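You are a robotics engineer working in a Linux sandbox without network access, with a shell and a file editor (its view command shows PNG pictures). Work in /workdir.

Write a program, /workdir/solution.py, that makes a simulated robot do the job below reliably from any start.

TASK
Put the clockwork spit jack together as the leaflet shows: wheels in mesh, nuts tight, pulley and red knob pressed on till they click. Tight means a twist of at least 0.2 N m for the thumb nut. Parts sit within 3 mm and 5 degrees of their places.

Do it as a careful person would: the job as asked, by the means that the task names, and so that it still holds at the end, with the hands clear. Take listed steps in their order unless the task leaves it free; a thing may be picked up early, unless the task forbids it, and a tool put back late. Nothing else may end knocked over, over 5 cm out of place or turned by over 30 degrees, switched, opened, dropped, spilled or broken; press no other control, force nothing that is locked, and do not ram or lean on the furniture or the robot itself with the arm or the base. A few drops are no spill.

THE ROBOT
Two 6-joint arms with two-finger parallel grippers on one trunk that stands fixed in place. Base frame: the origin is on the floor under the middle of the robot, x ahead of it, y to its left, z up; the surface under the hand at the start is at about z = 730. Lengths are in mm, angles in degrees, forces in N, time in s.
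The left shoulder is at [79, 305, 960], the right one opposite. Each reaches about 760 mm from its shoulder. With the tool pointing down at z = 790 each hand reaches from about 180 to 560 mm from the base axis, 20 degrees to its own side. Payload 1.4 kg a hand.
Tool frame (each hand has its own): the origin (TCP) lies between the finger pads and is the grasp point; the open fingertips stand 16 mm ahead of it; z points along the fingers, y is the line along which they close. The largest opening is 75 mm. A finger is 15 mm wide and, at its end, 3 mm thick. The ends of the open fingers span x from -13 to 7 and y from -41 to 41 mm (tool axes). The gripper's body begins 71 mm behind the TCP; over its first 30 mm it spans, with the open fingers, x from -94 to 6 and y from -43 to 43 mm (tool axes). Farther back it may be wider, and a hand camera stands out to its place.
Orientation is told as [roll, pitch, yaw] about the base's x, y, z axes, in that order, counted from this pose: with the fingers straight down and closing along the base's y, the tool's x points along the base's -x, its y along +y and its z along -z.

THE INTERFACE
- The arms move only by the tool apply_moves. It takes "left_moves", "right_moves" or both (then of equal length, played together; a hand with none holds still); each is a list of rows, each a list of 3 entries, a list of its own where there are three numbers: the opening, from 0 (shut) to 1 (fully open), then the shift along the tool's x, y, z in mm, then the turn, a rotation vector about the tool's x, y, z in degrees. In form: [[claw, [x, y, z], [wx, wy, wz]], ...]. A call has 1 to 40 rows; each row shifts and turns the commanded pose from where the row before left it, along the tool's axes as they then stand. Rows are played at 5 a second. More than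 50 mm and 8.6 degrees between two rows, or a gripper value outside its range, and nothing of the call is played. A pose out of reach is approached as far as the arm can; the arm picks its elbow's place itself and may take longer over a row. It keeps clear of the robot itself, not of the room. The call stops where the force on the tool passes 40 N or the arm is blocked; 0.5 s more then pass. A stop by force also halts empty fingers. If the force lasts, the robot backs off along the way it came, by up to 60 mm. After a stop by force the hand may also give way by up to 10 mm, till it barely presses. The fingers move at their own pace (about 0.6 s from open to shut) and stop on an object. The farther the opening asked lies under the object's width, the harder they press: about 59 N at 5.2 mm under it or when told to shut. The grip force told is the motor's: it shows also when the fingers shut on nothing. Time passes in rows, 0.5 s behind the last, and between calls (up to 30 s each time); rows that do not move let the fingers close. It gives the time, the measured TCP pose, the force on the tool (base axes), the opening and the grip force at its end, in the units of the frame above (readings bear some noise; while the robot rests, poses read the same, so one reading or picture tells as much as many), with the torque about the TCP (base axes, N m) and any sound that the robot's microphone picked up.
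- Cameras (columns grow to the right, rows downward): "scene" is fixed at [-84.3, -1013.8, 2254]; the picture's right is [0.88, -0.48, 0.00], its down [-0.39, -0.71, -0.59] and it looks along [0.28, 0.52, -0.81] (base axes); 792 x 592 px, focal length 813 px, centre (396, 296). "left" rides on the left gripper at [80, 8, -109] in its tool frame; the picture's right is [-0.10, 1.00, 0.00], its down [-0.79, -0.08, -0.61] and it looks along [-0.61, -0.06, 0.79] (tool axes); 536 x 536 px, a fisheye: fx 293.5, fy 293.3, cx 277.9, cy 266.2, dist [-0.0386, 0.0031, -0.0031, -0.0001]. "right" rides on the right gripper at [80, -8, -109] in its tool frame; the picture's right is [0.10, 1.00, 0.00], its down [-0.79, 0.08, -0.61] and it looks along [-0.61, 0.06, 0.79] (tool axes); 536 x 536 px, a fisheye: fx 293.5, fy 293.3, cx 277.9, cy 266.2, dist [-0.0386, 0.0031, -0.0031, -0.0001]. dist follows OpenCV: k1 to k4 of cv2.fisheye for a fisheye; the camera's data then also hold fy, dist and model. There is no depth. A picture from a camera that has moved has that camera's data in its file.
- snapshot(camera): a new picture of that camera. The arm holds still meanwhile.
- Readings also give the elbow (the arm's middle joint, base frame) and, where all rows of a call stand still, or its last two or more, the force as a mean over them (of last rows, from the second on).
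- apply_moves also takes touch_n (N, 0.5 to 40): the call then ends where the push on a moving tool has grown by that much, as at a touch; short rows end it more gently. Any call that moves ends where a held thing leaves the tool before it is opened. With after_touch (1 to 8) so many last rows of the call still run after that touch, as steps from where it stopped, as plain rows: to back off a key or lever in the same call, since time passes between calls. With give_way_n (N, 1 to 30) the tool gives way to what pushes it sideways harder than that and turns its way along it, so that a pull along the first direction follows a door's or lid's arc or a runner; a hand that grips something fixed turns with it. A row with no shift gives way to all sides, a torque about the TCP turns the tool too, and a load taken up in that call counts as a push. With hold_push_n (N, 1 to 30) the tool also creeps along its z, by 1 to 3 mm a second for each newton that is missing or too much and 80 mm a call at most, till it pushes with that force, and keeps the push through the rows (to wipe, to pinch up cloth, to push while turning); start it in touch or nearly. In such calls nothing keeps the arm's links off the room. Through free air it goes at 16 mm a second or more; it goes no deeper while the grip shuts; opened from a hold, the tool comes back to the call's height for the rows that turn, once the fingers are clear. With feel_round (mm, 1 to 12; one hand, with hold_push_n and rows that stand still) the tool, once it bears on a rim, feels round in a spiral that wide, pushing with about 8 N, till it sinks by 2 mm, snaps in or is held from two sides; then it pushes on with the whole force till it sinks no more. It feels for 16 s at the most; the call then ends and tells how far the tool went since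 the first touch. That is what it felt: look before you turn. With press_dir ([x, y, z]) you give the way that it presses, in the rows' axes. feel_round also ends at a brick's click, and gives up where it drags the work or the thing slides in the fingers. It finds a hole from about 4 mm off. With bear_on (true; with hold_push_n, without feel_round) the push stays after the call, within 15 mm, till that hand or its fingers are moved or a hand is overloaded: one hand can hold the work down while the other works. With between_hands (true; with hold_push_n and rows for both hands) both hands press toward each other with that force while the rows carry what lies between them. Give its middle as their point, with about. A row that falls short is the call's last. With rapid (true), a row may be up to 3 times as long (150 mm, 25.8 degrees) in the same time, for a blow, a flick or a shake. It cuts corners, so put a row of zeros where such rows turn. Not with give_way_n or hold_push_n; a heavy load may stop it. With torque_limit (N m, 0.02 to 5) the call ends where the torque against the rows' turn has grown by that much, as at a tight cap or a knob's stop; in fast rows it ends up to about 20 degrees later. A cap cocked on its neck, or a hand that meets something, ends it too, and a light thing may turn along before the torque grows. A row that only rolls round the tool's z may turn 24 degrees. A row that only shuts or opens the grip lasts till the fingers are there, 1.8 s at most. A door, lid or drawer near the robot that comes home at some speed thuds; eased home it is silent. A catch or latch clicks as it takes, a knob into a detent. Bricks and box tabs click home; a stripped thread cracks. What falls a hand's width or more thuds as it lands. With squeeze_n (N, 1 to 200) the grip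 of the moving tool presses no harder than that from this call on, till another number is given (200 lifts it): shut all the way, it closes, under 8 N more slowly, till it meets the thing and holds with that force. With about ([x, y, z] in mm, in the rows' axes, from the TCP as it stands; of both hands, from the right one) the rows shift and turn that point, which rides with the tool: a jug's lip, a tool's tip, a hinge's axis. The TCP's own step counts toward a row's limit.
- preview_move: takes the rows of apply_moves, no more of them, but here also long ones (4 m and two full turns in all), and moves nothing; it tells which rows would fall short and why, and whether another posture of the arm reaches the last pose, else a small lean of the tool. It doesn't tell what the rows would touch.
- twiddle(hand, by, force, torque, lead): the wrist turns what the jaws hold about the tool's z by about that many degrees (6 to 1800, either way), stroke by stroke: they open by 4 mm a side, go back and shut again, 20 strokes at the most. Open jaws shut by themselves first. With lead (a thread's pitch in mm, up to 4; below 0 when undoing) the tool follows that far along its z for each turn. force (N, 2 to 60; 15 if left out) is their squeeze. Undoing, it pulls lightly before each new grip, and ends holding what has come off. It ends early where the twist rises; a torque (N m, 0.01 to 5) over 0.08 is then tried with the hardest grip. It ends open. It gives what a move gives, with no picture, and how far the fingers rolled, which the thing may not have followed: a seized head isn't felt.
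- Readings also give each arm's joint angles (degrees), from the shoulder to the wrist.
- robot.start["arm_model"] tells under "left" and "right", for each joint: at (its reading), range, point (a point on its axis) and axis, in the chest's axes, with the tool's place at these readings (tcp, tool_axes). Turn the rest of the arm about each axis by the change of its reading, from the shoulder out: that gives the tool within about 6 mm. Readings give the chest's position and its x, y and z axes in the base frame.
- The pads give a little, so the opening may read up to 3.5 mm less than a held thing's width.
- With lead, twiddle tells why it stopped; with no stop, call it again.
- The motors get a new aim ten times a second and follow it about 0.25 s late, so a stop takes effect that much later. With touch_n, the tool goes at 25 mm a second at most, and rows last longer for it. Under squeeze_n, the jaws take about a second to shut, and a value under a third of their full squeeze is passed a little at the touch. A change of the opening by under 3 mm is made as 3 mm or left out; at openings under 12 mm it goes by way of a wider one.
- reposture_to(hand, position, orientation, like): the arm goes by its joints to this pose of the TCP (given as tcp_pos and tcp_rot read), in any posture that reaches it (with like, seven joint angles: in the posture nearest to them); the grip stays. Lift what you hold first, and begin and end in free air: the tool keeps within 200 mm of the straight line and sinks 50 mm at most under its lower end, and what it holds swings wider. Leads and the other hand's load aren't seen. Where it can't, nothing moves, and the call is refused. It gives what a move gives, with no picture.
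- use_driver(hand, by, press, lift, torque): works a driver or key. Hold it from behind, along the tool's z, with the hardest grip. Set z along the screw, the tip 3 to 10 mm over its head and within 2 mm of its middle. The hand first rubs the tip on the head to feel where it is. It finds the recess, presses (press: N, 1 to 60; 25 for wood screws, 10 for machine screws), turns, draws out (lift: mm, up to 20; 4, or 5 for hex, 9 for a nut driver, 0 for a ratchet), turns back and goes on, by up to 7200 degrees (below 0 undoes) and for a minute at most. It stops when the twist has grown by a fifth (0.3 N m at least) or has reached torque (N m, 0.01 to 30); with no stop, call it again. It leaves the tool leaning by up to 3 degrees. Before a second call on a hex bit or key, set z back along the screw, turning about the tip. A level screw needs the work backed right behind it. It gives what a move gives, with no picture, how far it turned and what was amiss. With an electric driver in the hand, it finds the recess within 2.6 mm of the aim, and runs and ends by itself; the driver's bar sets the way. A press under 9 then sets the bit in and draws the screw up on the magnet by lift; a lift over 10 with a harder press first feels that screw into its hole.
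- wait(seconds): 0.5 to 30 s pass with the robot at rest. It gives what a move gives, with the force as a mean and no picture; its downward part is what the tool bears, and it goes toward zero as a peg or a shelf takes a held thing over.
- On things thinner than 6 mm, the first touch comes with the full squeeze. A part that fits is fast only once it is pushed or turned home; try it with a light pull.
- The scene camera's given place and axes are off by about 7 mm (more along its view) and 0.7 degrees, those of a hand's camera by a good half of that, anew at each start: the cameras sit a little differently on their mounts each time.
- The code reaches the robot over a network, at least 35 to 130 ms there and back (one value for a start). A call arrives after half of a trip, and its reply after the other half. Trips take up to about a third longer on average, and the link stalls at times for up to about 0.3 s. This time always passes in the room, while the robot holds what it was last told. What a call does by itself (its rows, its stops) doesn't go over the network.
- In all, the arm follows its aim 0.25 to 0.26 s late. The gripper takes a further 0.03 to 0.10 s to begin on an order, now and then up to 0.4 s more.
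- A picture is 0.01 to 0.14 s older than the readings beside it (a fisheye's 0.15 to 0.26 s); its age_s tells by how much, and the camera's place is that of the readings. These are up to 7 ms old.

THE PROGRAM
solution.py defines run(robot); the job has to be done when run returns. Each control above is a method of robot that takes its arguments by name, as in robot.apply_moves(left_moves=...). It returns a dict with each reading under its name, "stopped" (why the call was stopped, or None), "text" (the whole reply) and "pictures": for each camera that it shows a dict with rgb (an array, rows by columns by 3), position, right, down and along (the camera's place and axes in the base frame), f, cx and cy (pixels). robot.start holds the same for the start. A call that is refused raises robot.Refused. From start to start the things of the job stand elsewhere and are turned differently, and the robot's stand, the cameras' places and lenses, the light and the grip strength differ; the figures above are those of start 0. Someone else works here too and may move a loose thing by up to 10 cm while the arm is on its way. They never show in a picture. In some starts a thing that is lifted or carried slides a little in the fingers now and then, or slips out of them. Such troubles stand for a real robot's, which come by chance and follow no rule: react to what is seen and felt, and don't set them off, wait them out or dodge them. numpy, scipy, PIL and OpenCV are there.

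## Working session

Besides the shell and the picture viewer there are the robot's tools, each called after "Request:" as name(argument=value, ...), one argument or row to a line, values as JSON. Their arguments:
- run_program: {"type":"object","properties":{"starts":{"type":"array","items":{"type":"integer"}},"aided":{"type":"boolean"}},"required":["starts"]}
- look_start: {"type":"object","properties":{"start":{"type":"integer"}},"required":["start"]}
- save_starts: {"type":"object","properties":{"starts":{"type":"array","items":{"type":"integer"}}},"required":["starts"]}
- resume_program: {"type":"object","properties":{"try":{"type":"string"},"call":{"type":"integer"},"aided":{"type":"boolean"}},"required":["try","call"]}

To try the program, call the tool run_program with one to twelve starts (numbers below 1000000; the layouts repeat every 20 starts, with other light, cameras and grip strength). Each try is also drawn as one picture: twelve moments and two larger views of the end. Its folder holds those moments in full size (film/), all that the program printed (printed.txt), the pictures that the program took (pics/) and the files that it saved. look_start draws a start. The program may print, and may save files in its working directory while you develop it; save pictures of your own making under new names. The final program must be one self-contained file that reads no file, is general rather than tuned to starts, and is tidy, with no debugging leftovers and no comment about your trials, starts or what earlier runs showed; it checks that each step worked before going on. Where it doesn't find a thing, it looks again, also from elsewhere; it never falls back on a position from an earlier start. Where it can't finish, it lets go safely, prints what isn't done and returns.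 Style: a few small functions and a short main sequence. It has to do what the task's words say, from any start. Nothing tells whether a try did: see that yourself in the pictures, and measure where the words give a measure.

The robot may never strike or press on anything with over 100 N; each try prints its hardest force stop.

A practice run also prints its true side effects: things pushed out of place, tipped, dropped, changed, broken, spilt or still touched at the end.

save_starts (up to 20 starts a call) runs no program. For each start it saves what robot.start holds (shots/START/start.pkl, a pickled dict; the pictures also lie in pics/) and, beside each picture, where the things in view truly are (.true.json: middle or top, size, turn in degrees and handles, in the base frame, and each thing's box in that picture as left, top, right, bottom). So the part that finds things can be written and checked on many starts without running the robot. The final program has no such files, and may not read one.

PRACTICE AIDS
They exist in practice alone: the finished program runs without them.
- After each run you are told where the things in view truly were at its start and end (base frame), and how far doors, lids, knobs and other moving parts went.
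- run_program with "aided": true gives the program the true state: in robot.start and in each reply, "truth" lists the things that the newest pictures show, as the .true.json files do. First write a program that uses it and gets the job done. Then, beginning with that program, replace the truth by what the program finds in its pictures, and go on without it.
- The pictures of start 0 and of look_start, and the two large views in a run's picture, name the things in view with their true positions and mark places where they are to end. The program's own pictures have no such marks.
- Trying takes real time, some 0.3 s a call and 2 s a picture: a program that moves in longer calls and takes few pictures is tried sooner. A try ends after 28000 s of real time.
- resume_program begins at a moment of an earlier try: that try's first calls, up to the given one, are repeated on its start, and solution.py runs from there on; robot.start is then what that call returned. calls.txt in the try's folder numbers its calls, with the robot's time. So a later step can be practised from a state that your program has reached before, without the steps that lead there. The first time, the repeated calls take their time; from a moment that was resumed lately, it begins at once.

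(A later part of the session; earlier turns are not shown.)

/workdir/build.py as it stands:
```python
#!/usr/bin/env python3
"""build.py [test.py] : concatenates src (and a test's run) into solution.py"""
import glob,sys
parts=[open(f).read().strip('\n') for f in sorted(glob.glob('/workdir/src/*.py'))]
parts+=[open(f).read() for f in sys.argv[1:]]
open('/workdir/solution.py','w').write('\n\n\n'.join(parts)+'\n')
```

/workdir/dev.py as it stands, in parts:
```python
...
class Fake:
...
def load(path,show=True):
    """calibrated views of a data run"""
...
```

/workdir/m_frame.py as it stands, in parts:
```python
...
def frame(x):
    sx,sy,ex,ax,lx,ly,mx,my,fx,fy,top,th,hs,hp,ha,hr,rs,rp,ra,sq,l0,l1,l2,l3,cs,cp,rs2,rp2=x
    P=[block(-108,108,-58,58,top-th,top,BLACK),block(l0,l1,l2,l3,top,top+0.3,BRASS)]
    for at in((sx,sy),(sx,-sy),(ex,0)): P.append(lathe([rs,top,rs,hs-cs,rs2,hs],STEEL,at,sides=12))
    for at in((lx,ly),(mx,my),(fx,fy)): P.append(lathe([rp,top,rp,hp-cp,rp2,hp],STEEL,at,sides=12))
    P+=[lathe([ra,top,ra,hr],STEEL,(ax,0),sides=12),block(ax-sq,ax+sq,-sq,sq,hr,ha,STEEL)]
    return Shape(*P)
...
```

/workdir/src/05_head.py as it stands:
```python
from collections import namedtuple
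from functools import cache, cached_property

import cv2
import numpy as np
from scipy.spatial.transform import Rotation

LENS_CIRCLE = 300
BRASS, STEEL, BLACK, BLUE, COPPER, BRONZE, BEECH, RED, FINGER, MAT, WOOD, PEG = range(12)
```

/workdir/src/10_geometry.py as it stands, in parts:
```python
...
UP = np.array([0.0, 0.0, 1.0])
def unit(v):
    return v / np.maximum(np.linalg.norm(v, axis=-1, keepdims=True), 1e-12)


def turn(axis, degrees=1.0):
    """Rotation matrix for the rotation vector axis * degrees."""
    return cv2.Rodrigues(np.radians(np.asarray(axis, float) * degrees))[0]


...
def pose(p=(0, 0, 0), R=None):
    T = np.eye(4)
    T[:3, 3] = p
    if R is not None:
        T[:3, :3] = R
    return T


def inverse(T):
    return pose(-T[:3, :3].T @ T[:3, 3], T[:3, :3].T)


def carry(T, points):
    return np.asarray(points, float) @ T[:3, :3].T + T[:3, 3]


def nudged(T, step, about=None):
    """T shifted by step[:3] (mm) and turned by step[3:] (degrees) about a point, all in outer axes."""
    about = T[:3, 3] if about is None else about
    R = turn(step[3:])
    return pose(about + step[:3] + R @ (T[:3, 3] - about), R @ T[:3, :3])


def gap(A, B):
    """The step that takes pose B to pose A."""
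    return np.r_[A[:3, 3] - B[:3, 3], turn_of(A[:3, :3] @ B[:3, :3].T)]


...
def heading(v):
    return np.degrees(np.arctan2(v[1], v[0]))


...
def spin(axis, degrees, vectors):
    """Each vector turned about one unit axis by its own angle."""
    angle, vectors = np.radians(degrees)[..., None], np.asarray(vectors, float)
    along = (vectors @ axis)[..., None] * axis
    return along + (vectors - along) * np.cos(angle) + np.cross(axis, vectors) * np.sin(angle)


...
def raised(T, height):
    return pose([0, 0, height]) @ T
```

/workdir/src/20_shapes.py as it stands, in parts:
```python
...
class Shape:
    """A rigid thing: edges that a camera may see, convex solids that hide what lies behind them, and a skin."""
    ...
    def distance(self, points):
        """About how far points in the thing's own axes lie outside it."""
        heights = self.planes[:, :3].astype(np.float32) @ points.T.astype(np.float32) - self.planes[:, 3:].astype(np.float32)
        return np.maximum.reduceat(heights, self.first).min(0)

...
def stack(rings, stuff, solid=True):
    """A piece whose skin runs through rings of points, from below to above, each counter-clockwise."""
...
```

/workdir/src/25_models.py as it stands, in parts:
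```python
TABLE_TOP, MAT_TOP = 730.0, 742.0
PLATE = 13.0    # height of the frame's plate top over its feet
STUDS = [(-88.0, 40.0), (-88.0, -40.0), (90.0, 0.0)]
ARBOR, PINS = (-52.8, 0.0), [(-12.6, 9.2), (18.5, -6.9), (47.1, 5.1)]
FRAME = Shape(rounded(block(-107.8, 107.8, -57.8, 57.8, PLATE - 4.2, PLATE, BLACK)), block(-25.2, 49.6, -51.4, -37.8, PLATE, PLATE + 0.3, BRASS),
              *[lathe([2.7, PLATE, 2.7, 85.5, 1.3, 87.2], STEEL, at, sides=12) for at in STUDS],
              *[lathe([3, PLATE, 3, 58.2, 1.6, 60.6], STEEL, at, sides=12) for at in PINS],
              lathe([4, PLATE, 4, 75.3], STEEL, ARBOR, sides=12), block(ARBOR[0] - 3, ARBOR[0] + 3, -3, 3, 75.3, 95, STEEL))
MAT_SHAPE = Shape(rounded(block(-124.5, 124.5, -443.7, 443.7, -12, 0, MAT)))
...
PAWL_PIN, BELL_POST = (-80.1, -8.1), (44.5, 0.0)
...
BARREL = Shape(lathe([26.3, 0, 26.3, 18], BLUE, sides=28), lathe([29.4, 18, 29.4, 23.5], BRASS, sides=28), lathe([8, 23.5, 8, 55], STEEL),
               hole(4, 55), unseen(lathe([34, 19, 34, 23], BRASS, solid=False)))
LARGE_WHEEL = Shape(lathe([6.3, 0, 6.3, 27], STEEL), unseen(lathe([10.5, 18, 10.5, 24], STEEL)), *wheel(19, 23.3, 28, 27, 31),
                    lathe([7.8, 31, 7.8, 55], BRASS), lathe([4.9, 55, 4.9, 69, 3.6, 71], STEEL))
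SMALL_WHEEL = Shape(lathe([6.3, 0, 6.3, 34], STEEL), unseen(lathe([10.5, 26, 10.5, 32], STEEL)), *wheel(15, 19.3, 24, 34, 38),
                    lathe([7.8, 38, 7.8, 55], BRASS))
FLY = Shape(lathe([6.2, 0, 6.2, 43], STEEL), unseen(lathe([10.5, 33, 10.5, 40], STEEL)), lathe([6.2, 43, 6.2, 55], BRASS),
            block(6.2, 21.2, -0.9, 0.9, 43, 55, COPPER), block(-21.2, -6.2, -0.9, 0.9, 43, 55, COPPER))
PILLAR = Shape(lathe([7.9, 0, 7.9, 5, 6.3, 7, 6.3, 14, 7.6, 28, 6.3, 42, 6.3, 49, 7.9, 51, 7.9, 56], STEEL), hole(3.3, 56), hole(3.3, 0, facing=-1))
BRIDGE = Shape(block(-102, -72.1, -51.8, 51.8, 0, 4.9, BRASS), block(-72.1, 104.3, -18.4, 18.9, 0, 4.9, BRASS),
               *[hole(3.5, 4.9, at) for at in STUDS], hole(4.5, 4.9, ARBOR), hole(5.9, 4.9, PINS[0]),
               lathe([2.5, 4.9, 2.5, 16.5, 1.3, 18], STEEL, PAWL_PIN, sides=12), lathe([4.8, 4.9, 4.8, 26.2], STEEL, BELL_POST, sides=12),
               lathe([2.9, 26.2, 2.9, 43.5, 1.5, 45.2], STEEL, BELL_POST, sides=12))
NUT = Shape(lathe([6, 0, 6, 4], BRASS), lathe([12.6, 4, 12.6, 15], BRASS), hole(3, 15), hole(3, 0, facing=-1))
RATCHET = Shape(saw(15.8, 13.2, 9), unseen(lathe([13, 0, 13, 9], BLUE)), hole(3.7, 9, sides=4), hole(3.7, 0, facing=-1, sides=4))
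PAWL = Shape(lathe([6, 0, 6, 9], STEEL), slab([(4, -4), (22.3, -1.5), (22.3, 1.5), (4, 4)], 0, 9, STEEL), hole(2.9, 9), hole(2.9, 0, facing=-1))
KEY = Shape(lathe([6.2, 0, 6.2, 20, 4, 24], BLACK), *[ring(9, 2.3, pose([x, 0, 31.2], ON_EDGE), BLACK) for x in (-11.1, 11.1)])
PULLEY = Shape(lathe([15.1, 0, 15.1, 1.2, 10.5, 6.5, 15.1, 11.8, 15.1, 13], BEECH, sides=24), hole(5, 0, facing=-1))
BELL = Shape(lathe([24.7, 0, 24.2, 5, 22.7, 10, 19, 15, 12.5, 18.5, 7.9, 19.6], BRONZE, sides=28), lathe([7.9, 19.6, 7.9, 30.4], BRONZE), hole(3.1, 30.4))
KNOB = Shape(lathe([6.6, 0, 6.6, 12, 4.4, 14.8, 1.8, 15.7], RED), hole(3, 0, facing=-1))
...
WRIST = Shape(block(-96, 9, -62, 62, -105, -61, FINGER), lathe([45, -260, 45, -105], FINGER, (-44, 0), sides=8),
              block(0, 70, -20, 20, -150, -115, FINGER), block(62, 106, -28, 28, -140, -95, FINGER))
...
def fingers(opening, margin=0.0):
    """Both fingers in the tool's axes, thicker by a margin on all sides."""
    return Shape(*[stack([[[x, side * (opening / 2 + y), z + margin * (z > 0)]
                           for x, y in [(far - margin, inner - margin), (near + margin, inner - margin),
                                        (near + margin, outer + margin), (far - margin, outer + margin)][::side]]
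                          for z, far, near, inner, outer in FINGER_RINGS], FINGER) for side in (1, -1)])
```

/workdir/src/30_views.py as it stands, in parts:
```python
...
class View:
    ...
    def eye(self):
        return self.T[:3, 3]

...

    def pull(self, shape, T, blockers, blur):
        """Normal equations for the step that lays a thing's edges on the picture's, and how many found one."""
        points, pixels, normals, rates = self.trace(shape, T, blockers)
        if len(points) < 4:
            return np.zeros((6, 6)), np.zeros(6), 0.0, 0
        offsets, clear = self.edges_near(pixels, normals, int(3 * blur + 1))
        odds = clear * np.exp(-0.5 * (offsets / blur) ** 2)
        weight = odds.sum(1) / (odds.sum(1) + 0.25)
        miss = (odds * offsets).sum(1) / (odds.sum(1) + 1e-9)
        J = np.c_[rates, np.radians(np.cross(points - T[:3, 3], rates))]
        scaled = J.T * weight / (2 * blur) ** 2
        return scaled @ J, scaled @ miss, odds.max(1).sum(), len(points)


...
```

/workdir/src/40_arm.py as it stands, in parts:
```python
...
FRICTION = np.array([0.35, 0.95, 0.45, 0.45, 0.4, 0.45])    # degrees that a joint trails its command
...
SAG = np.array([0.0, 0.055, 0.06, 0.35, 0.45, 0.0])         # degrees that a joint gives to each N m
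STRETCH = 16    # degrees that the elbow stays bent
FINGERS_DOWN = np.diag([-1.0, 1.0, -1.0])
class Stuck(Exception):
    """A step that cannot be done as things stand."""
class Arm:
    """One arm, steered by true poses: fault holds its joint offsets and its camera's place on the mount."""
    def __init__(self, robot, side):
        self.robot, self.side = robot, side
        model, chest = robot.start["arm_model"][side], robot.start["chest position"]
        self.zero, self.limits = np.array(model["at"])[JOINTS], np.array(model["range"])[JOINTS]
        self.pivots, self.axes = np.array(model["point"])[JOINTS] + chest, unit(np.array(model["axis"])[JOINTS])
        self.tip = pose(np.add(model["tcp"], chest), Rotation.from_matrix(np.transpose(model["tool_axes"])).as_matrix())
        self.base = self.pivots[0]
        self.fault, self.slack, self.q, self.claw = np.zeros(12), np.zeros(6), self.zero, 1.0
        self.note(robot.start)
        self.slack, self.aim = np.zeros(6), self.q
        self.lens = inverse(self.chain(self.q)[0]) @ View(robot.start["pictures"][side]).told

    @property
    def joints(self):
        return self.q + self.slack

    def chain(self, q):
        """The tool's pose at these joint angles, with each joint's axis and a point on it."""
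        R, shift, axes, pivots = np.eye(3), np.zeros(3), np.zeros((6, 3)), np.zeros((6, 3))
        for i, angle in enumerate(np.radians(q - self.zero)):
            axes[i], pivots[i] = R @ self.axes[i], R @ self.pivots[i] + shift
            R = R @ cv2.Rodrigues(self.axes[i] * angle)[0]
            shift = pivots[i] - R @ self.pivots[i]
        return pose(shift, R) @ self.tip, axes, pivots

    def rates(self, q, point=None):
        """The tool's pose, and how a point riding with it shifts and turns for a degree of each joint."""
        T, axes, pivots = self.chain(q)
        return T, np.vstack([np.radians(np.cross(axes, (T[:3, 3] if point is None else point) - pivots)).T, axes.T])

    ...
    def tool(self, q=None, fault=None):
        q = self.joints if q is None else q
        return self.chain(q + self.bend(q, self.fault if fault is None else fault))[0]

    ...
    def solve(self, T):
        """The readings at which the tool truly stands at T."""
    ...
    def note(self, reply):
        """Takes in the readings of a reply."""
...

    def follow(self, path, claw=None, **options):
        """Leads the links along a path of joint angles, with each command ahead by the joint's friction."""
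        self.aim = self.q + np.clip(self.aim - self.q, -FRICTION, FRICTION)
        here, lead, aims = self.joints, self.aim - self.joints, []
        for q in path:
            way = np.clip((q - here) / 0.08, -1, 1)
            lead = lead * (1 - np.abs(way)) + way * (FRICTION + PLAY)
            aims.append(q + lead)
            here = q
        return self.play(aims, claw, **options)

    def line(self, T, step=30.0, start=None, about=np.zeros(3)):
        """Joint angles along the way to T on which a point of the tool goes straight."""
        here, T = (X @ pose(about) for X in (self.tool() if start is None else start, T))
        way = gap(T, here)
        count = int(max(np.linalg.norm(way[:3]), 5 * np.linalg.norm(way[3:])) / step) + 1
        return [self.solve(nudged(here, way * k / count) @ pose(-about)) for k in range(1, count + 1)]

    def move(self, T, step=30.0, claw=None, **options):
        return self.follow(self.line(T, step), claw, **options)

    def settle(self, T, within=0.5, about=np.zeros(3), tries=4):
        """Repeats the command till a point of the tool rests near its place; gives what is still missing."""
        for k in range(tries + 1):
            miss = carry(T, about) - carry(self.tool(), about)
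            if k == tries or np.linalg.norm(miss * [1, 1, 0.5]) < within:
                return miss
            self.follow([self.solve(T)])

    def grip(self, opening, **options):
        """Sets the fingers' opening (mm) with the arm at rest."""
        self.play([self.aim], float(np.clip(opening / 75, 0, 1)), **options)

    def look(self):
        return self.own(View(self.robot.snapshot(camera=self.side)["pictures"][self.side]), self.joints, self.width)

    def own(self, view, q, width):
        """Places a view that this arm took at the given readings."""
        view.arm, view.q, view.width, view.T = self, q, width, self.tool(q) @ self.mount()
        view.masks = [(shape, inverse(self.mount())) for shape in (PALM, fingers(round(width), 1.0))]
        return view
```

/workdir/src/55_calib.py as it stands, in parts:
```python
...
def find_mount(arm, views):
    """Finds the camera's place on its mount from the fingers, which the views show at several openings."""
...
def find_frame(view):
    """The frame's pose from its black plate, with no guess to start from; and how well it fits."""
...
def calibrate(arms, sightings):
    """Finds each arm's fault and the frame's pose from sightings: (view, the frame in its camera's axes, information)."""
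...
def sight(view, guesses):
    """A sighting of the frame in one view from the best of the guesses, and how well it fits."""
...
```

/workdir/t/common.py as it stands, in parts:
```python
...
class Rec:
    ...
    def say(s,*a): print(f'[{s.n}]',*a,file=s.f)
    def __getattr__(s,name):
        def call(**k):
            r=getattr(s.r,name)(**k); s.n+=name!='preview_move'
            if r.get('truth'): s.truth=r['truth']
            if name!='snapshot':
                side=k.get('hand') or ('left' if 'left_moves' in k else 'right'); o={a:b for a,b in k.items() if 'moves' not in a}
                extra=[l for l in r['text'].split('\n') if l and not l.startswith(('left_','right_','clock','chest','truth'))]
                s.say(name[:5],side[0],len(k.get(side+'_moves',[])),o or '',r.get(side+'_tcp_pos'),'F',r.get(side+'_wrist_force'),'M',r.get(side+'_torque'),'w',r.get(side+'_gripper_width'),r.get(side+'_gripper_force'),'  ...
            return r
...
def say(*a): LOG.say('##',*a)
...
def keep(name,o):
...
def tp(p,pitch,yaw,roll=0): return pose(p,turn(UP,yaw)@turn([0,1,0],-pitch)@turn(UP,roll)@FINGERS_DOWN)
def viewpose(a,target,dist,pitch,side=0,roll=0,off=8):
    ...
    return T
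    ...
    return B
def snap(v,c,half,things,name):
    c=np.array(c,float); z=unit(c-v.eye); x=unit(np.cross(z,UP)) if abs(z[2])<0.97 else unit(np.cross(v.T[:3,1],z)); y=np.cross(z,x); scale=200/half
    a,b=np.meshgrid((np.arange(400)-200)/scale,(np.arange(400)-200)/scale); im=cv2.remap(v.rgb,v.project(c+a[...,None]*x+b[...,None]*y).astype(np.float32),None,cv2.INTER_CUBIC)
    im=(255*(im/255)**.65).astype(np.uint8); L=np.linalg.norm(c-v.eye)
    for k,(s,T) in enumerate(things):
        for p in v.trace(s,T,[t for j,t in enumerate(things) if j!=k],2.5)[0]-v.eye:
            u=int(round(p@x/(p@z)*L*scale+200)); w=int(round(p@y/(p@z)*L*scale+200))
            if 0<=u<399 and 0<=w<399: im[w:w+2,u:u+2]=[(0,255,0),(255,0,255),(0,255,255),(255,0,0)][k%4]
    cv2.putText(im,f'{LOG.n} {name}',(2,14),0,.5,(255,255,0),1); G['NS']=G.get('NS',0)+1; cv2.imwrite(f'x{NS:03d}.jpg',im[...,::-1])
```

View /workdir/v/m.png

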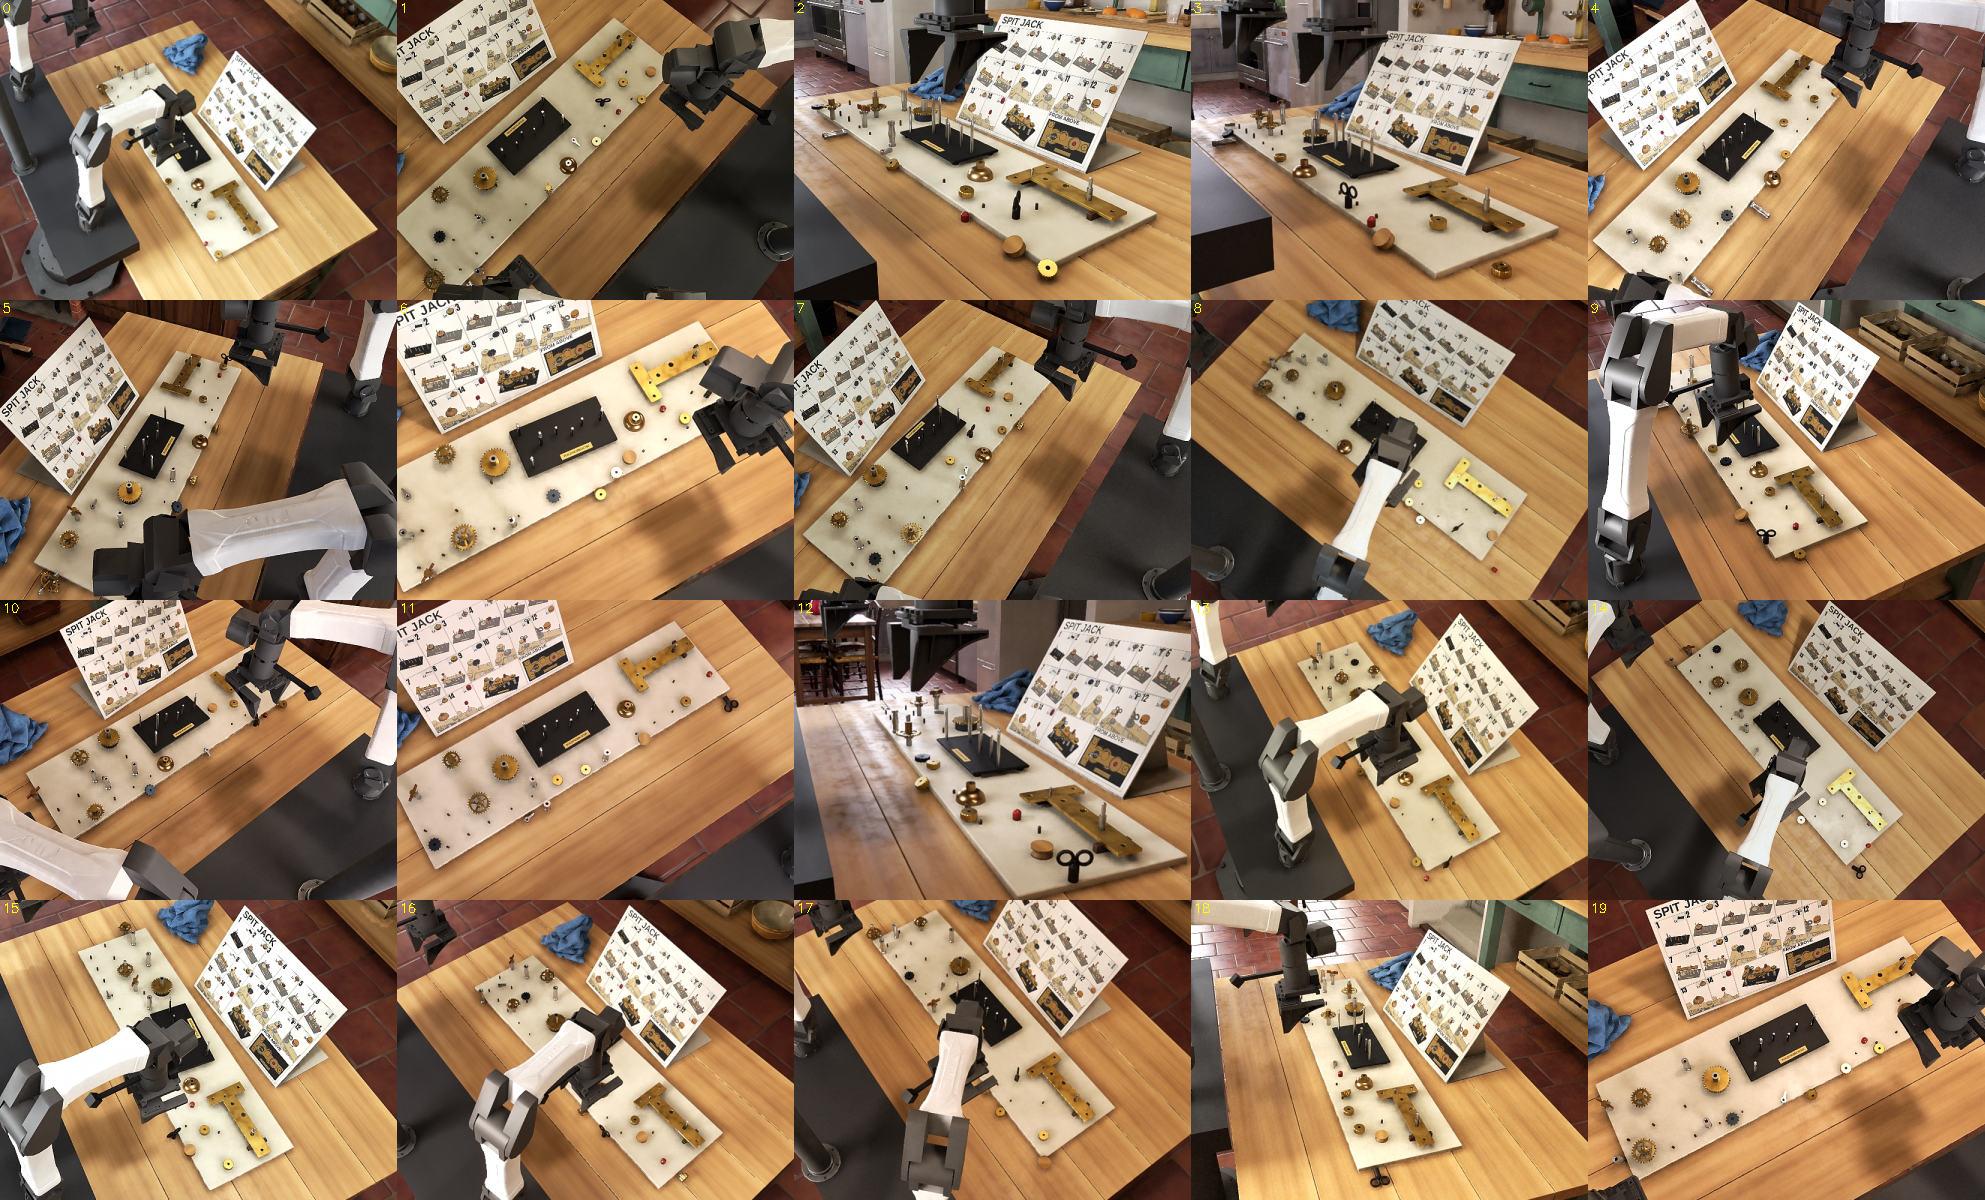

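```bash
cd /workdir && python3 - <<'E'
s=open('src/30_views.py').read()
s=s.replace('''    def pull(self, shape, T, blockers, blur):
        """Normal equations for the step that lays a thing's edges on the picture's, and how many found one."""''','''    def pull(self, shape, T, blockers, blur, about=None):
        """Normal equations for the step that lays a thing's edges on the picture's, and how many found one."""''')
s=s.replace("np.cross(points - T[:3, 3], rates))]","np.cross(points - (T[:3, 3] if about is None else about), rates))]")
open('src/30_views.py','w').write(s)
s=open('src/40_arm.py').read()
s=s.replace('''STRETCH = 16''','''STIFFNESS = np.radians([80, 80, 80, 10, 10, 10])            # N m for each degree that a joint is off its command
STRETCH = 16''')
s=s.replace('''        self.note(robot.start)
''','''        self.load = np.zeros(3), np.zeros(3)    # a force that the hand exerts, and the point of the tool where it acts
        self.note(robot.start)
''')
s=s.replace('''    def follow(self, path''','''    def effort(self, q):
        """How far the command has to lie beyond the joints for the hand to exert its force."""
        force, point = self.load
        T, axes, pivots = self.chain(q)
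        return np.cross(axes, carry(T, point) - pivots) @ force / 1000 / STIFFNESS

    def follow(self, path''')
s=s.replace('''        self.aim = self.q + np.clip(self.aim - self.q, -FRICTION, FRICTION)
        here, lead, aims = self.joints, self.aim - self.joints, []
''','''        here, lead, aims = self.joints, self.lead, []
''')
s=s.replace('''            aims.append(q + lead)
            here = q
''','''            aims.append(q + lead + self.effort(q))
            here = q
        self.lead = lead
''')
s=s.replace("self.slack, self.aim = np.zeros(6), self.q","self.slack, self.lead, self.aim = np.zeros(6), np.zeros(6), self.q")
open('src/40_arm.py','w').write(s)
s=open('src/25_models.py').read()
s=s.replace('''DECK =''','''LEAFLET = Shape(stack([[[x, y, z] for x, y in [(front, -500), (300, -500), (300, 500), (front, 500)]] for front, z in ((160, 0), (250, 300))], MAT))
DECK =''')
open('src/25_models.py','w').write(s)
E
cat > src/27_kinds.py <<'E'
# ---------------------------------------------------------------- the parts, and how they can be held

Grasp = namedtuple("Grasp", "T width flaw")    # the tool's pose in the part's axes, the width held, and what speaks against it
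FINGERS_DOWN = np.diag([-1.0, 1.0, -1.0])
ROUND = range(0, 360, 10)


def leaning(azimuth, pitch):
    """The tool's axes with the fingers pointing so far off straight down, toward the azimuth."""
    return turn(UP, azimuth) @ turn([0, 1, 0], -pitch) @ FINGERS_DOWN


class Kind:
    """A sort of part. Holds: (point, width, azimuths of the hand). Spins: turns about its axis that change nothing."""

    def __init__(self, name, shape, weight, holds, spins=ROUND, lying=None):
        self.name, self.shape, self.weight, self.holds, self.lying = name, shape, weight, holds, lying
        self.spins = np.array([pose(R=turn(UP, angle)) for angle in spins])

    @cached_property
    def grasps(self):
        found = []
        for rank, (point, width, azimuths) in enumerate(self.holds):
            for azimuth, pitch, depth in product(azimuths, range(-140, 141, 10), (3, 7, 11)):
                T = pose(point, leaning(azimuth, pitch)) @ pose([-depth / 6, 0, -depth])
                skin = carry(inverse(T), self.shape.skin(2.5))
                if fingers(round(width) + 5).distance(skin).min() > 1.5 and WRIST.distance(skin).min() > 5:
                    found.append(Grasp(T, width, rank * 0.3 + (depth / 11) ** 2))
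        return found


def at(height):
    return np.array([0.0, 0.0, height])


barrel = Kind("spring barrel", BARREL, 2.0, [(at(44), 16, [0])])
large_wheel = Kind("large wheel", LARGE_WHEEL, 1.0, [(at(46), 15.6, [0]), (at(63), 9.8, [0])])
small_wheel = Kind("small wheel", SMALL_WHEEL, 0.7, [(at(49), 15.6, [0])])
fly = Kind("fly", FLY, 0.5, [(at(49), 12.4, [0, 180])], [0, 180])
pillar = Kind("pillar", PILLAR, 0.5, [(at(43), 15.6, [0]), (at(52), 15.8, [0]), (at(28), 15.2, [0])], lying=(90, 7.9))
bridge = Kind("bridge", BRIDGE, 3.0, [([-22, 0.2, 2.4], 37.3, [0, 180])], [0])
nut = Kind("thumb nut", NUT, 0.4, [(at(9.5), 25.2, [0])], lying=(90, 12.6))
ratchet = Kind("ratchet", RATCHET, 0.3, [(at(4.5), 31.6, [0, 30, 60])], range(0, 360, 90), lying=(90, 15.3))
pawl = Kind("pawl", PAWL, 0.1, [(at(4.5), 12, [0, 180, 20, 200, -20, 160, 40, 220])], [0])
key = Kind("key", KEY, 0.3, [(at(31), 4.6, [0, 180]), (at(11), 12.4, [0, 180])], [0, 180])
pulley = Kind("pulley", PULLEY, 0.1, [(at(6.5), 30.2, [0])], lying=(90, 15.1))
bell = Kind("bell", BELL, 0.8, [(at(26), 15.8, [0])])
knob = Kind("red knob", KNOB, 0.05, [(at(7), 13.2, [0])], lying=(90, 6.6))
KINDS = [barrel, large_wheel, small_wheel, fly, pillar, bridge, nut, ratchet, pawl, key, pulley, bell, knob]
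E
sed -i '/^FINGERS_DOWN/d' src/40_arm.py
sed -i 's/^from functools.*/&\nfrom itertools import product/' src/05_head.py
cat > src/60_bench.py <<'E'
# ---------------------------------------------------------------- what stands where, and ways round it

STRIDE = np.array([0.22, 0.22, 0.2, 0.16, 0.14, 0.13])    # rows for each degree of a joint


class Thing:
    def __init__(self, shape, T, kind=None):
        self.shape, self.T, self.kind, self.seat = shape, T, kind, None

    @property
    def middle(self):
        return carry(self.T, self.shape.middle)


class Relief:
    """The height of whatever stands on each square millimetre of the table, also as if all things were fatter."""
    FAT, LOW, SIZE = np.array([0, 1, 2, 3, 5, 8, 12, 20], np.float32), np.array([150, -800]), np.array([750, 1600])

    def __init__(self, things):
        top = np.full(self.SIZE, TABLE_TOP, np.float32)
        for thing in things:
            points = carry(thing.T, thing.shape.skin(1.0 if thing.shape.radius < 200 else 2.0))
            np.maximum.at(top.reshape(-1), self.cells(points), points[:, 2])
        layers = [cv2.morphologyEx(top, cv2.MORPH_CLOSE, np.ones((4, 4)), anchor=(2, 2))]
        for grown in range(int(self.FAT[-1])):
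            layers.append(cv2.dilate(layers[-1], cv2.getStructuringElement(cv2.MORPH_RECT if grown % 5 in (1, 3) else cv2.MORPH_CROSS, (3, 3))))
        self.tops = np.array([layers[int(fat)].reshape(-1) for fat in self.FAT])

    def cells(self, points):
        i, j = (np.clip(points[..., k] - (self.LOW[k] - 0.5), 0, self.SIZE[k] - 1).astype(np.int32) for k in (0, 1))
        return i * self.SIZE[1] + j

    def room(self, poses, points):
        """How far the points keep off everything, at each of the poses."""
        rooms = []
        for part in np.array_split(poses.astype(np.float32), len(poses) // 200 + 1):
            placed = points.astype(np.float32) @ part[:, :3, :3].transpose(0, 2, 1) + part[:, None, :3, 3]
            cells = self.cells(placed)
            rooms.append(np.max([np.minimum((placed[..., 2] - top[cells]).min(1), fat) for top, fat in zip(self.tops, self.FAT)], 0))
        return np.concatenate(rooms)

    def hand_room(self, poses, opening, held=None):
        """The same for a hand with its load, which is a shape and its pose in the tool's axes."""
        tips, rest = hand_points(round(opening))
        if held:
            tips = np.vstack([tips, carry(held[1], held[0].skin(4.0))])
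        return np.minimum(self.room(poses, tips), self.room(poses, rest) - 5)


@cache
def hand_points(opening):
    """Close-set points on the fingers' ends, and wide-set ones on the rest of the hand."""
    fine, coarse = fingers(opening).skin(3.5), np.vstack([fingers(opening).skin(9.0), WRIST.skin(16.0)])
    return fine[fine[:, 2] > -14], coarse[(coarse[:, 2] < -14) & (coarse[:, 2] > -200)]


def apart(A, B):
    """About how far two hands at these poses are from each other."""
    points = np.vstack([fingers(75).skin(25.0), WRIST.skin(25.0)])
    return cdist(carry(A, points), carry(B, points)).min() - 8


def eased(arm, T):
    """T, or where the arm can't reach it the nearest pose drawn in and leaning outward."""
    outward = unit((T[:3, 3] - arm.base) * [1, 1, 0])
    tries = np.array([nudged(T, np.r_[-k * outward, np.cross(outward, UP) * k / 2]) for k in range(0, 80, 4)])
    return tries[np.argmax(arm.ease(tries) > 1)]


class Bench:
    """The robot's picture of the table."""

    def __init__(self, robot):
        self.robot, self.arms = robot, [Arm(robot, "left"), Arm(robot, "right")]
        self.mat, self.frame, self.things, self.known = Thing(MAT_SHAPE, pose([530, 0, MAT_TOP])), None, [], (None, None)

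    def other(self, arm):
        return self.arms[arm is self.arms[0]]

    def relief(self, without=None):
        things = [self.mat, Thing(LEAFLET, self.mat.T)] + [t for t in self.things if t is not without]
        mark = b"".join(t.T.tobytes() for t in things)
        if self.known[0] != mark:
            self.known = mark, Relief(things)
        return self.known[1]

    def route(self, arm, goal, held, opening):
        """A free path of joint angles to the goal: straight if it can be, else over the top."""
        relief, here, other = self.relief(), arm.tool(), self.other(arm).tool()
        need = min(14, *relief.hand_room(np.array([here, goal]), opening, held) - 1.0)
        space = min(40, apart(here, other) - 3, apart(goal, other) - 3)
        perch = pose(arm.base + [330, 0, 40], leaning(0, 25))
        for between, level in product(([], [perch]), (0, 830, 860, 890, 920, 960, 1000)):
            try:
                over = [eased(arm, raised(T, max(0, level - T[2, 3]))) for T in (here, goal)]
                stops = [arm.joints, *arm.line(over[0], start=here)][:1 if over[0][2, 3] < here[2, 3] + 1 else None]
                stops += [arm.solve(T) for T in between + over[1:]] + (arm.line(goal, start=over[1]) if over[1][2, 3] > goal[2, 3] + 1 else [])
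            except Stuck:
                continue
            path = [q for a, b in zip(stops, stops[1:]) for q in np.linspace(a, b, int(np.abs(b - a) @ STRIDE) + 2)[1:]]
            poses = np.array([arm.tool(q) for a, b in zip(stops[:1] + path, path) for q in ((2 * a + b) / 3, (a + 2 * b) / 3, b)])
            if relief.hand_room(poses, opening, held).min() >= need and min(apart(T, other) for T in poses[::3]) >= space:
                return path
        raise Stuck("there is no free way for the hand")

    def go(self, arm, goal, held=None, opening=None):
        """Takes the hand to the goal through free air."""
        if apart(goal, self.other(arm).tool()) < 25:
            self.park(self.other(arm))
        for _ in range(3):
            path = self.route(arm, goal, held, max(arm.width, opening or 0))
            arm.follow(path + path[-1:], None if opening is None else opening / 75)
            if held and arm.empty:
                raise Stuck("the part has slipped out of the fingers")
            if np.linalg.norm(gap(arm.tool(), goal) * [1, 1, 1, 3, 3, 3]) < 25:
                return
        raise Stuck("the arm doesn't get to its place")

    def park(self, arm):
        """Takes a hand out of the other's way, if it isn't there."""
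        side = np.sign(arm.base[1])
        goal = pose([300, side * 470, 930], leaning(side * 20, 10))
        if np.linalg.norm(gap(arm.tool(), goal)) > 30:
            self.go(arm, goal)
E
sed -i 's/^from scipy.spatial.transform/from scipy.spatial.distance import cdist\n&/' src/05_head.py
cat > src/65_plan.py <<'E'
# ---------------------------------------------------------------- choosing grasps

Move = namedtuple("Move", "arm grasp start end")    # the part's poses before and after
PICK_GAP, DROP_GAP = 13, 6    # by how much the fingers open wider than the part


def hardship(bench, arm, relief, kind, T, spare, rise):
    """For each grasp of a part at T: how awkward it is at the best spin of the part, and the part's pose at that spin."""
    spins = T @ kind.spins
    tools = spins[None] @ np.array([grasp.T for grasp in kind.grasps])[:, None]
    cost = np.full(tools.shape[:2], np.inf)
    for width in {grasp.width for grasp in kind.grasps}:
        ok = np.array([grasp.width == width for grasp in kind.grasps])[:, None] & (tools[..., 2, 2] < -0.3) & (np.abs(tools[..., 2, 1]) < 0.5)
        ease = np.minimum(arm.ease(tools[ok]), arm.ease(pose([0, 0, rise]) @ tools[ok]) + 2)
        ok[ok] = ease > 4
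        ease, room = ease[ease > 4], relief.hand_room(tools[ok], width + spare)
        cost[ok] = np.where(room >= 1.5, (12 / ease) ** 2 + (3 / np.maximum(room, 1)) ** 2 + (1 + tools[ok][:, 2, 2]) + 4 * tools[ok][:, 2, 1] ** 2, np.inf)
    return cost.min(1), spins[cost.argmin(1)]
E
python3 - <<'E'
s=open('/workdir/src/40_arm.py').read()
s=s.replace('''    def chain(self, q):''','''    @property
    def empty(self):
        return self.width < 1.5

    def chain(self, q):''')
open('/workdir/src/40_arm.py','w').write(s)
E
cat > _t.py <<'E'
from dev import *
st=pickle.load(open('shots/0/start.pkl','rb'))
B=Bench(Fake(st))
for k in KINDS:
    t=time.time(); print(k.name,len(k.grasps),round(time.time()-t,2),end='; ')
print()
def S(xy,z,yaw=0): return pose([*xy,z],turn(UP,yaw))
seats=[(barrel,[S(ARBOR,PLATE)],85),(large_wheel,[S(PINS[0],PLATE)],55),(small_wheel,[S(PINS[1],PLATE)],55),(fly,[S(PINS[2],PLATE,a) for a in range(0,180,15)],55)]+[(pillar,[S(s,PLATE)],80) for s in STUDS]+[(bridge,[S((0,0),PLATE+56)],35)]+[(nut,[S(s,DECK)],20) for s in STUDS]+[(ratchet,[S(ARBOR,DECK)],30),(pawl,[S(PAWL_PIN,DECK,-25)],20),(key,[S(ARBOR,DECK+9)],20),(pulley,[S(PINS[0],DECK+1)],20),(bell,[S(BELL_POST,DECK+2)],45),(knob,[S(BELL_POST,DECK+32)],20)]
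for x,y,yaw in [(506,-23,-90),(556,-23,-90),(556,177,-90),(606,-73,-90),(576,194,87),(641,-74,88),(554,-10,4)]:
    F=pose([x,y,742],turn(UP,yaw)); B.mat.T=pose([x-13,y,742]); B.things=[Thing(FRAME,F)]; out=''; t=time.time()
    for k,Ts,rise in seats:
        rl=B.relief(); out+=f' {k.name[:3]}:'
        for a in B.arms:
            c=np.min([hardship(B,a,rl,k,F@T,DROP_GAP,rise)[0] for T in Ts],0); P=[round(np.degrees(np.arctan2(-g.T[2,0],-g.T[2,2]))) for g,cc in zip(k.grasps,c) if cc<6]
            out+=f'{min(P)}..{max(P)}' if P else '-'; out+='/' if a.side=='left' else ''
        B.things.append(Thing(k.shape,F@Ts[0]))
    print(x,y,yaw,out,round(time.time()-t,1))
E
python3 _t.py
```

```text
spring barrel 53 0.09; large wheel 53 0.07; small wheel 24 0.03; fly 38 0.03; pillar 261 0.05; bridge 68 0.25; thumb nut 87 0.02; ratchet 261 0.04; pawl 304 0.06; key 180 0.06; pulley 87 0.02; bell 1 0.03; red knob 87 0.01; 
506 -23 -90  spr:-50..60/50..60 lar:-20..60/-20..60 sma:-60..60/-60..60 fly:30..60/-10..60 pil:-60..60/40..60 pil:-60..70/-60..70 pil:-60..60/-60..60 bri:20..60/20..40 thu:-50..70/40..60 thu:-60..70/-60..70 thu:40..70/-50..70 rat:-/- paw:-/- key:-40..70/30..40 pul:-/- bel:-/0..0 red:-/-30..30 1.7
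556 -23 -90  spr:-60..60/50..60 lar:30..60/30..60 sma:-60..60/-40..60 fly:40..60/20..60 pil:-60..60/60..60 pil:-60..70/-40..70 pil:50..60/-60..60 bri:40..60/40..40 thu:-50..70/40..60 thu:-60..70/-40..70 thu:40..70/-50..70 rat:-/- paw:-/- key:-40..70/- pul:-/- bel:-/- red:-/-30..30 1.3
556 177 -90  spr:-50..60/- lar:-20..60/60..60 sma:-60..60/50..60 fly:-10..60/50..60 pil:-60..60/- pil:-60..70/- pil:-60..60/40..60 bri:-20..60/- thu:-50..70/- thu:-50..70/60..70 thu:-50..70/40..70 rat:-/- paw:-/- key:-40..50/- pul:-10..0/- bel:-/- red:-10..-10/- 1.4
606 -73 -90  spr:60..60/50..60 lar:50..60/40..60 sma:50..60/30..60 fly:-/30..60 pil:50..60/60..60 pil:-50..70/-60..70 pil:60..60/-60..60 bri:-/- thu:50..70/50..60 thu:-50..70/-50..70 thu:60..70/-50..70 rat:-/- paw:-/- key:70..70/- pul:-/- bel:-/- red:-/- 1.3
576 194 87  spr:-30..60/60..60 lar:-20..60/60..60 sma:-20..60/- fly:-10..60/- pil:-60..70/40..70 pil:-60..60/50..60 pil:-60..60/- bri:-20..40/- thu:-60..70/40..70 thu:30..70/50..70 thu:-50..70/- rat:-/- paw:-/- key:-20..-20/70..70 pul:-10..0/- bel:-/- red:20..30/- 1.4
641 -74 88  spr:60..60/60..60 lar:50..60/40..60 sma:50..60/50..60 fly:50..60/40..60 pil:60..70/-60..70 pil:-/40..60 pil:50..60/50..60 bri:-/- thu:60..70/-50..70 thu:-/40..70 thu:40..70/50..70 rat:-/- paw:-/- key:-/- pul:-/- bel:-/- red:-/- 1.2
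554 -10 4  spr:-60..70/-60..70 lar:-60..60/-60..60 sma:-60..-60/-60..60 fly:40..60/40..40 pil:-60..70/-70..70 pil:-70..70/-60..70 pil:50..60/50..60 bri:30..60/20..60 thu:-50..70/-60..70 thu:-50..70/-50..70 thu:60..70/60..70 rat:-/- paw:-/- key:20..70/20..70 pul:-/- bel:-/- red:-/- 1.5
```

```bash
cd /workdir && python3 - <<'E'
s=open('src/27_kinds.py').read()
a=s.index('class Kind:'); b=s.index('KINDS =')
s=s[:a]+'''class Kind:
    """A sort of part. Spins are the turns about its axis that change nothing."""

    def __init__(self, name, shape, weight, holds, spins=ROUND, lying=None):
        self.name, self.shape, self.weight, self.holds, self.lying = name, shape, weight, holds, lying
        self.spins = np.array([pose(R=turn(UP, angle)) for angle in spins])

    @cached_property
    def grasps(self):
        found = []
        for (rank, hold), pitch, pad in product(enumerate(self.holds), range(-140, 141, 10), PAD_POINTS):
            R, middle = leaning(0, pitch), (hold.low + hold.high) / 2
            heights = (fingers(0).corners - pad) @ R[2]
            height = max(middle, hold.floor + 2 - heights.min()) if abs(pitch) <= 90 else min(middle, hold.high - 2 - heights.max())
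            line = pad + np.outer(np.arange(hold.low, hold.high, 0.5) - height, R[2])
            contact = 0.5 * (fingers(0).distance(line + [0, 1, 0]) < 0).sum()
            for azimuth in hold.azimuths if contact >= 4 else []:
                T = pose([hold.x, 0, height], leaning(azimuth, pitch)) @ pose(-pad)
                skin = carry(inverse(T), self.shape.skin(2.5))
                if fingers(round(hold.width) + 5).distance(skin).min() > 1 and WRIST.distance(skin).min() > 5:
                    found.append(Grasp(T, hold.width, 0.3 * rank + 6 / contact + pad[2] / 20))
        return found


barrel = Kind("spring barrel", BARREL, 2.0, [Hold(34, 55, 16, 26)])
large_wheel = Kind("large wheel", LARGE_WHEEL, 1.0, [Hold(37, 55, 15.6, 33), Hold(55, 69, 9.8, 55)])
small_wheel = Kind("small wheel", SMALL_WHEEL, 0.7, [Hold(38, 55, 15.6, 39)])
fly = Kind("fly", FLY, 0.5, [Hold(43, 55, 12.4, 40, (0, 180))], (0, 180))
pillar = Kind("pillar", PILLAR, 0.5, [Hold(28, 56, 15.6), Hold(49, 56, 15.8), Hold(22, 34, 15.2)], lying=(90, 7.9))
bridge = Kind("bridge", BRIDGE, 3.0, [Hold(0, 4.9, 37.3, -12, (0, 180), -22)], [0])
nut = Kind("thumb nut", NUT, 0.4, [Hold(4, 15, 25.2, 1)], lying=(90, 12.6))
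ratchet = Kind("ratchet", RATCHET, 0.3, [Hold(0, 9, 31.6, 0, (0, 30, 60))], range(0, 360, 90), lying=(90, 15.3))
pawl = Kind("pawl", PAWL, 0.1, [Hold(0, 9, 12, 0, (0, 180, 20, 200, -20, 160, 40, 220))], [0])
key = Kind("key", KEY, 0.3, [Hold(25, 38, 4.6, 25, (0, 180)), Hold(0, 20, 12.4, 0, (0, 180))], (0, 180))
pulley = Kind("pulley", PULLEY, 0.1, [Hold(0, 13, 30.2)], lying=(90, 15.1))
bell = Kind("bell", BELL, 0.8, [Hold(19.6, 30.4, 15.8, 19.5)])
knob = Kind("red knob", KNOB, 0.05, [Hold(0, 12, 13.2)], lying=(90, 6.6))
'''+s[b:]
s=s.replace('FINGERS_DOWN =','''Hold = namedtuple("Hold", "low high width floor azimuths x", defaults=(0, [0], 0))    # an upright band that the pads may take
PAD_POINTS = np.array([[2.0, 0, 11], [0, 0, 7], [-1, 0, 2]])
FINGERS_DOWN =''',1)
open('src/27_kinds.py','w').write(s)
s=open('t/common.py').read()
s=s.replace("if l and not l.startswith(('left_','right_','clock','chest','truth'))","if l and 'joints allow' not in l and not l.startswith(('left_','right_','clock','chest','truth'))")
a=s.index('SHAPES=');b=s.index('def snap')
s=s[:a]+'''NAMES={'spring barrel':barrel,'large wheel':large_wheel,'small wheel':small_wheel,'fan fly':fly,'steel pillar':pillar,'brass bridge':bridge,'ratchet':ratchet,'steel pawl':pawl,'winding key':key,'bronze bell':bell,'thumb nut':nut,'boxwood pulley':pulley,'bell knob':knob}
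def absorb(B,th):
    for t in th:
        k=NAMES.get(t['name'])
        if k is None or any(x.kind is k and np.linalg.norm(x.middle-carry(B.W,t['centre']))<12 for x in B.things): continue
        R=turn(UP,t['yaw']); B.things.append(Thing(k.shape,B.W@pose(t['centre']-R@k.shape.middle,R),k)); B.things[-1].tilt=t.get('tilt',0)
def setup(robot):
    B=Bench(Rec(robot)); th=robot.start['truth']; t=[t for t in th if t['name']=='jack frame'][0]; c=np.array(t['centre'],float); F0=pose([*c[:2],MAT_TOP],turn(UP,t['yaw']))
    br=[t for t in th if 'bridge' in t['name']][0]['centre']; B.mat.T=pose([br[0]-41,br[1]+324,MAT_TOP]); B.W=np.eye(4); absorb(B,th)
    B.frame=Thing(FRAME,F0); B.things.append(B.frame); V=[]; S=[]
    for a in B.arms: B.park(a)
    for a in B.arms:
        B.go(a,tp([470,a.base[1]*1.1,900],10,0)); vs=[a.look()]; absorb(B,LOG.truth); a.grip(15); vs.append(a.look()); find_mount(a,vs); n=0
        for dist,pitch,side,roll in [(300,15,0,0),(230,40,20,0),(260,20,0,-50),(330,45,0,50),(230,35,-25,30),(400,20,0,0),(260,55,0,-30),(380,60,20,10),(220,50,-20,-10),(300,35,0,-40),(350,35,-20,60),(250,5,0,40),(420,45,-10,0),(300,60,-20,20)]:
            T=viewpose(a,c-[0,0,20],dist,pitch,side,roll,14)
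            if n>=6 or a.ease(T[None])[0]<6 or B.relief().hand_room(T[None],20)[0]<15: continue
            B.go(a,T); V.append(a.look()); n+=1; absorb(B,LOG.truth)
        B.park(a)
    for v in V:
        T,sc,H=find_frame(v.arm.own(v,v.q,v.width))
        if sc>.45: S.append((v,inverse(v.T)@T,H))
    for it in range(3):
        F,m,sd=calibrate(B.arms,S); old={x[0]:x[1] for x in S}; R=[sight(v.arm.own(v,v.q,v.width),[F]+([v.T@old[v]] if v in old else [])) for v in V]; S=[r[0] for r in R if r[1]>.45]
    F,m,sd=calibrate(B.arms,S); B.W=F@inverse(F0); B.mat.T=B.W@B.mat.T; say('calib',m,len(B.things))
    for t in B.things: t.T=B.W@t.T
    return B
_note=Arm.note; WR=[]
def note(s,r):
    _note(s,r)
    if hasattr(s,'aim'): s._r=(s.q,np.r_[s.force,r[s.side+'_torque']])
Arm.note=note
_play=Arm.play
def play(s,aims,*a,**k):
    q0=s.q; r=_play(s,aims,*a,**k); WR.append((s.side,q0,aims[-1],s.q,s._r[1],s.rates(s.q)[1],s.effort(s.q),r,k)); pickle.dump(WR,open('wr.pk','wb')); return r
Arm.play=play
'''+s[b:]
open('t/common.py','w').write(s)
E
python3 _t.py
cat > t/e1.py <<'E'
def run(robot):
    B=setup(robot); keep('cal',B); L,R=B.arms; F=B.frame.T
    mid=np.r_[np.mean(PINS[:2],0),44]; yaw=heading(F[:3,:3]@np.r_[np.subtract(PINS[1],PINS[0]),0])+90
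    T=tp(carry(F,mid),32,yaw); B.go(L,raised(T,70),opening=53); L.move(T,15); say(L.settle(T,1))
    L.grip(0,squeeze_n=60)
    for f in (3,6,9,12):
        L.load=f*UP,np.zeros(3); L.move(T); say(f,gap(L.tool(),T),L.force)
    for d in ([0,0,15],[0,0,30],[58,20,30],[58,20,15],[58,20,0]):
        G=pose(d)@T; L.move(G,10); say(d,gap(L.tool(),G),L.force)
    for f in (8,4,0):
        L.load=f*UP,np.zeros(3); L.move(G); say(f,gap(L.tool(),G),L.force)
    L.grip(53); L.move(raised(L.tool(),60)); L.look()
E
python3 build.py t/common.py t/e1.py
```

```text
spring barrel 48 0.08; large wheel 90 0.07; small wheel 45 0.03; fly 90 0.04; pillar 205 0.05; bridge 51 0.14; thumb nut 66 0.02; ratchet 168 0.03; pawl 283 0.04; key 222 0.06; pulley 66 0.02; bell 45 0.03; red knob 66 0.01; 
506 -23 -90  spr:-60..60/-30..60 lar:-50..70/-40..70 sma:-50..60/-50..60 fly:30..60/-20..60 pil:-60..60/40..60 pil:-60..70/-60..70 pil:-60..60/-60..60 bri:20..60/20..40 thu:-50..70/40..70 thu:-50..70/-50..70 thu:40..70/-50..70 rat:-40..70/-20..70 paw:-40..70/30..30 key:-50..70/30..50 pul:20..40/30..50 bel:-50..70/-50..70 red:-50..70/-50..70 1.7
556 -23 -90  spr:-60..60/50..60 lar:-50..70/-40..70 sma:30..60/-40..60 fly:40..60/20..60 pil:-60..60/60..60 pil:-60..70/-40..70 pil:50..60/-60..60 bri:40..60/40..40 thu:-50..70/40..60 thu:-50..70/-40..70 thu:40..70/-50..70 rat:-40..70/30..70 paw:-40..70/- key:-50..70/50..50 pul:40..40/40..50 bel:40..70/-50..70 red:40..70/-50..70 1.3
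556 177 -90  spr:-50..60/- lar:-40..70/60..70 sma:-50..60/50..60 fly:-10..60/50..60 pil:-60..60/- pil:-60..70/- pil:-60..60/40..60 bri:-20..60/- thu:-50..70/- thu:-50..70/60..70 thu:-50..70/40..70 rat:-20..70/70..70 paw:-30..30/- key:-50..50/- pul:-20..50/- bel:-50..70/50..70 red:-50..70/50..70 1.3
606 -73 -90  spr:50..60/50..60 lar:50..70/40..70 sma:50..60/30..60 fly:-/30..60 pil:50..60/60..60 pil:-50..70/-60..70 pil:60..60/-60..60 bri:-/- thu:50..70/50..60 thu:-50..70/-50..70 thu:60..70/-50..70 rat:40..70/40..70 paw:-/- key:70..70/- pul:-/40..50 bel:60..70/-50..70 red:60..70/-50..70 1.2
576 194 87  spr:-30..60/50..60 lar:-30..70/60..70 sma:-20..60/- fly:-10..60/- pil:-60..70/40..70 pil:-60..60/50..60 pil:-60..60/- bri:-20..40/- thu:-50..70/40..70 thu:-50..70/50..70 thu:-50..70/- rat:-20..60/50..50 paw:30..50/50..70 key:-40..40/70..70 pul:-10..70/- bel:-50..70/70..70 red:-50..70/70..70 1.3
641 -74 88  spr:60..60/50..60 lar:60..70/40..70 sma:50..60/50..60 fly:50..60/40..60 pil:60..70/-60..70 pil:-/40..60 pil:50..60/50..60 bri:-/- thu:60..70/-50..70 thu:-/40..70 thu:40..70/50..70 rat:60..60/40..60 paw:-/40..50 key:-/- pul:50..70/40..70 bel:50..70/50..70 red:50..70/50..70 1.2
554 -10 4  spr:-60..70/-60..70 lar:-50..70/-50..70 sma:40..40/-50..60 fly:40..60/40..50 pil:-60..70/-70..70 pil:-70..70/-60..70 pil:50..60/50..60 bri:30..60/20..60 thu:-50..70/-50..70 thu:-50..70/-50..70 thu:60..70/60..70 rat:-20..50/20..50 paw:20..70/-10..70 key:20..70/20..70 pul:-30..70/30..40 bel:40..70/40..70 red:40..70/40..70 1.4
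```

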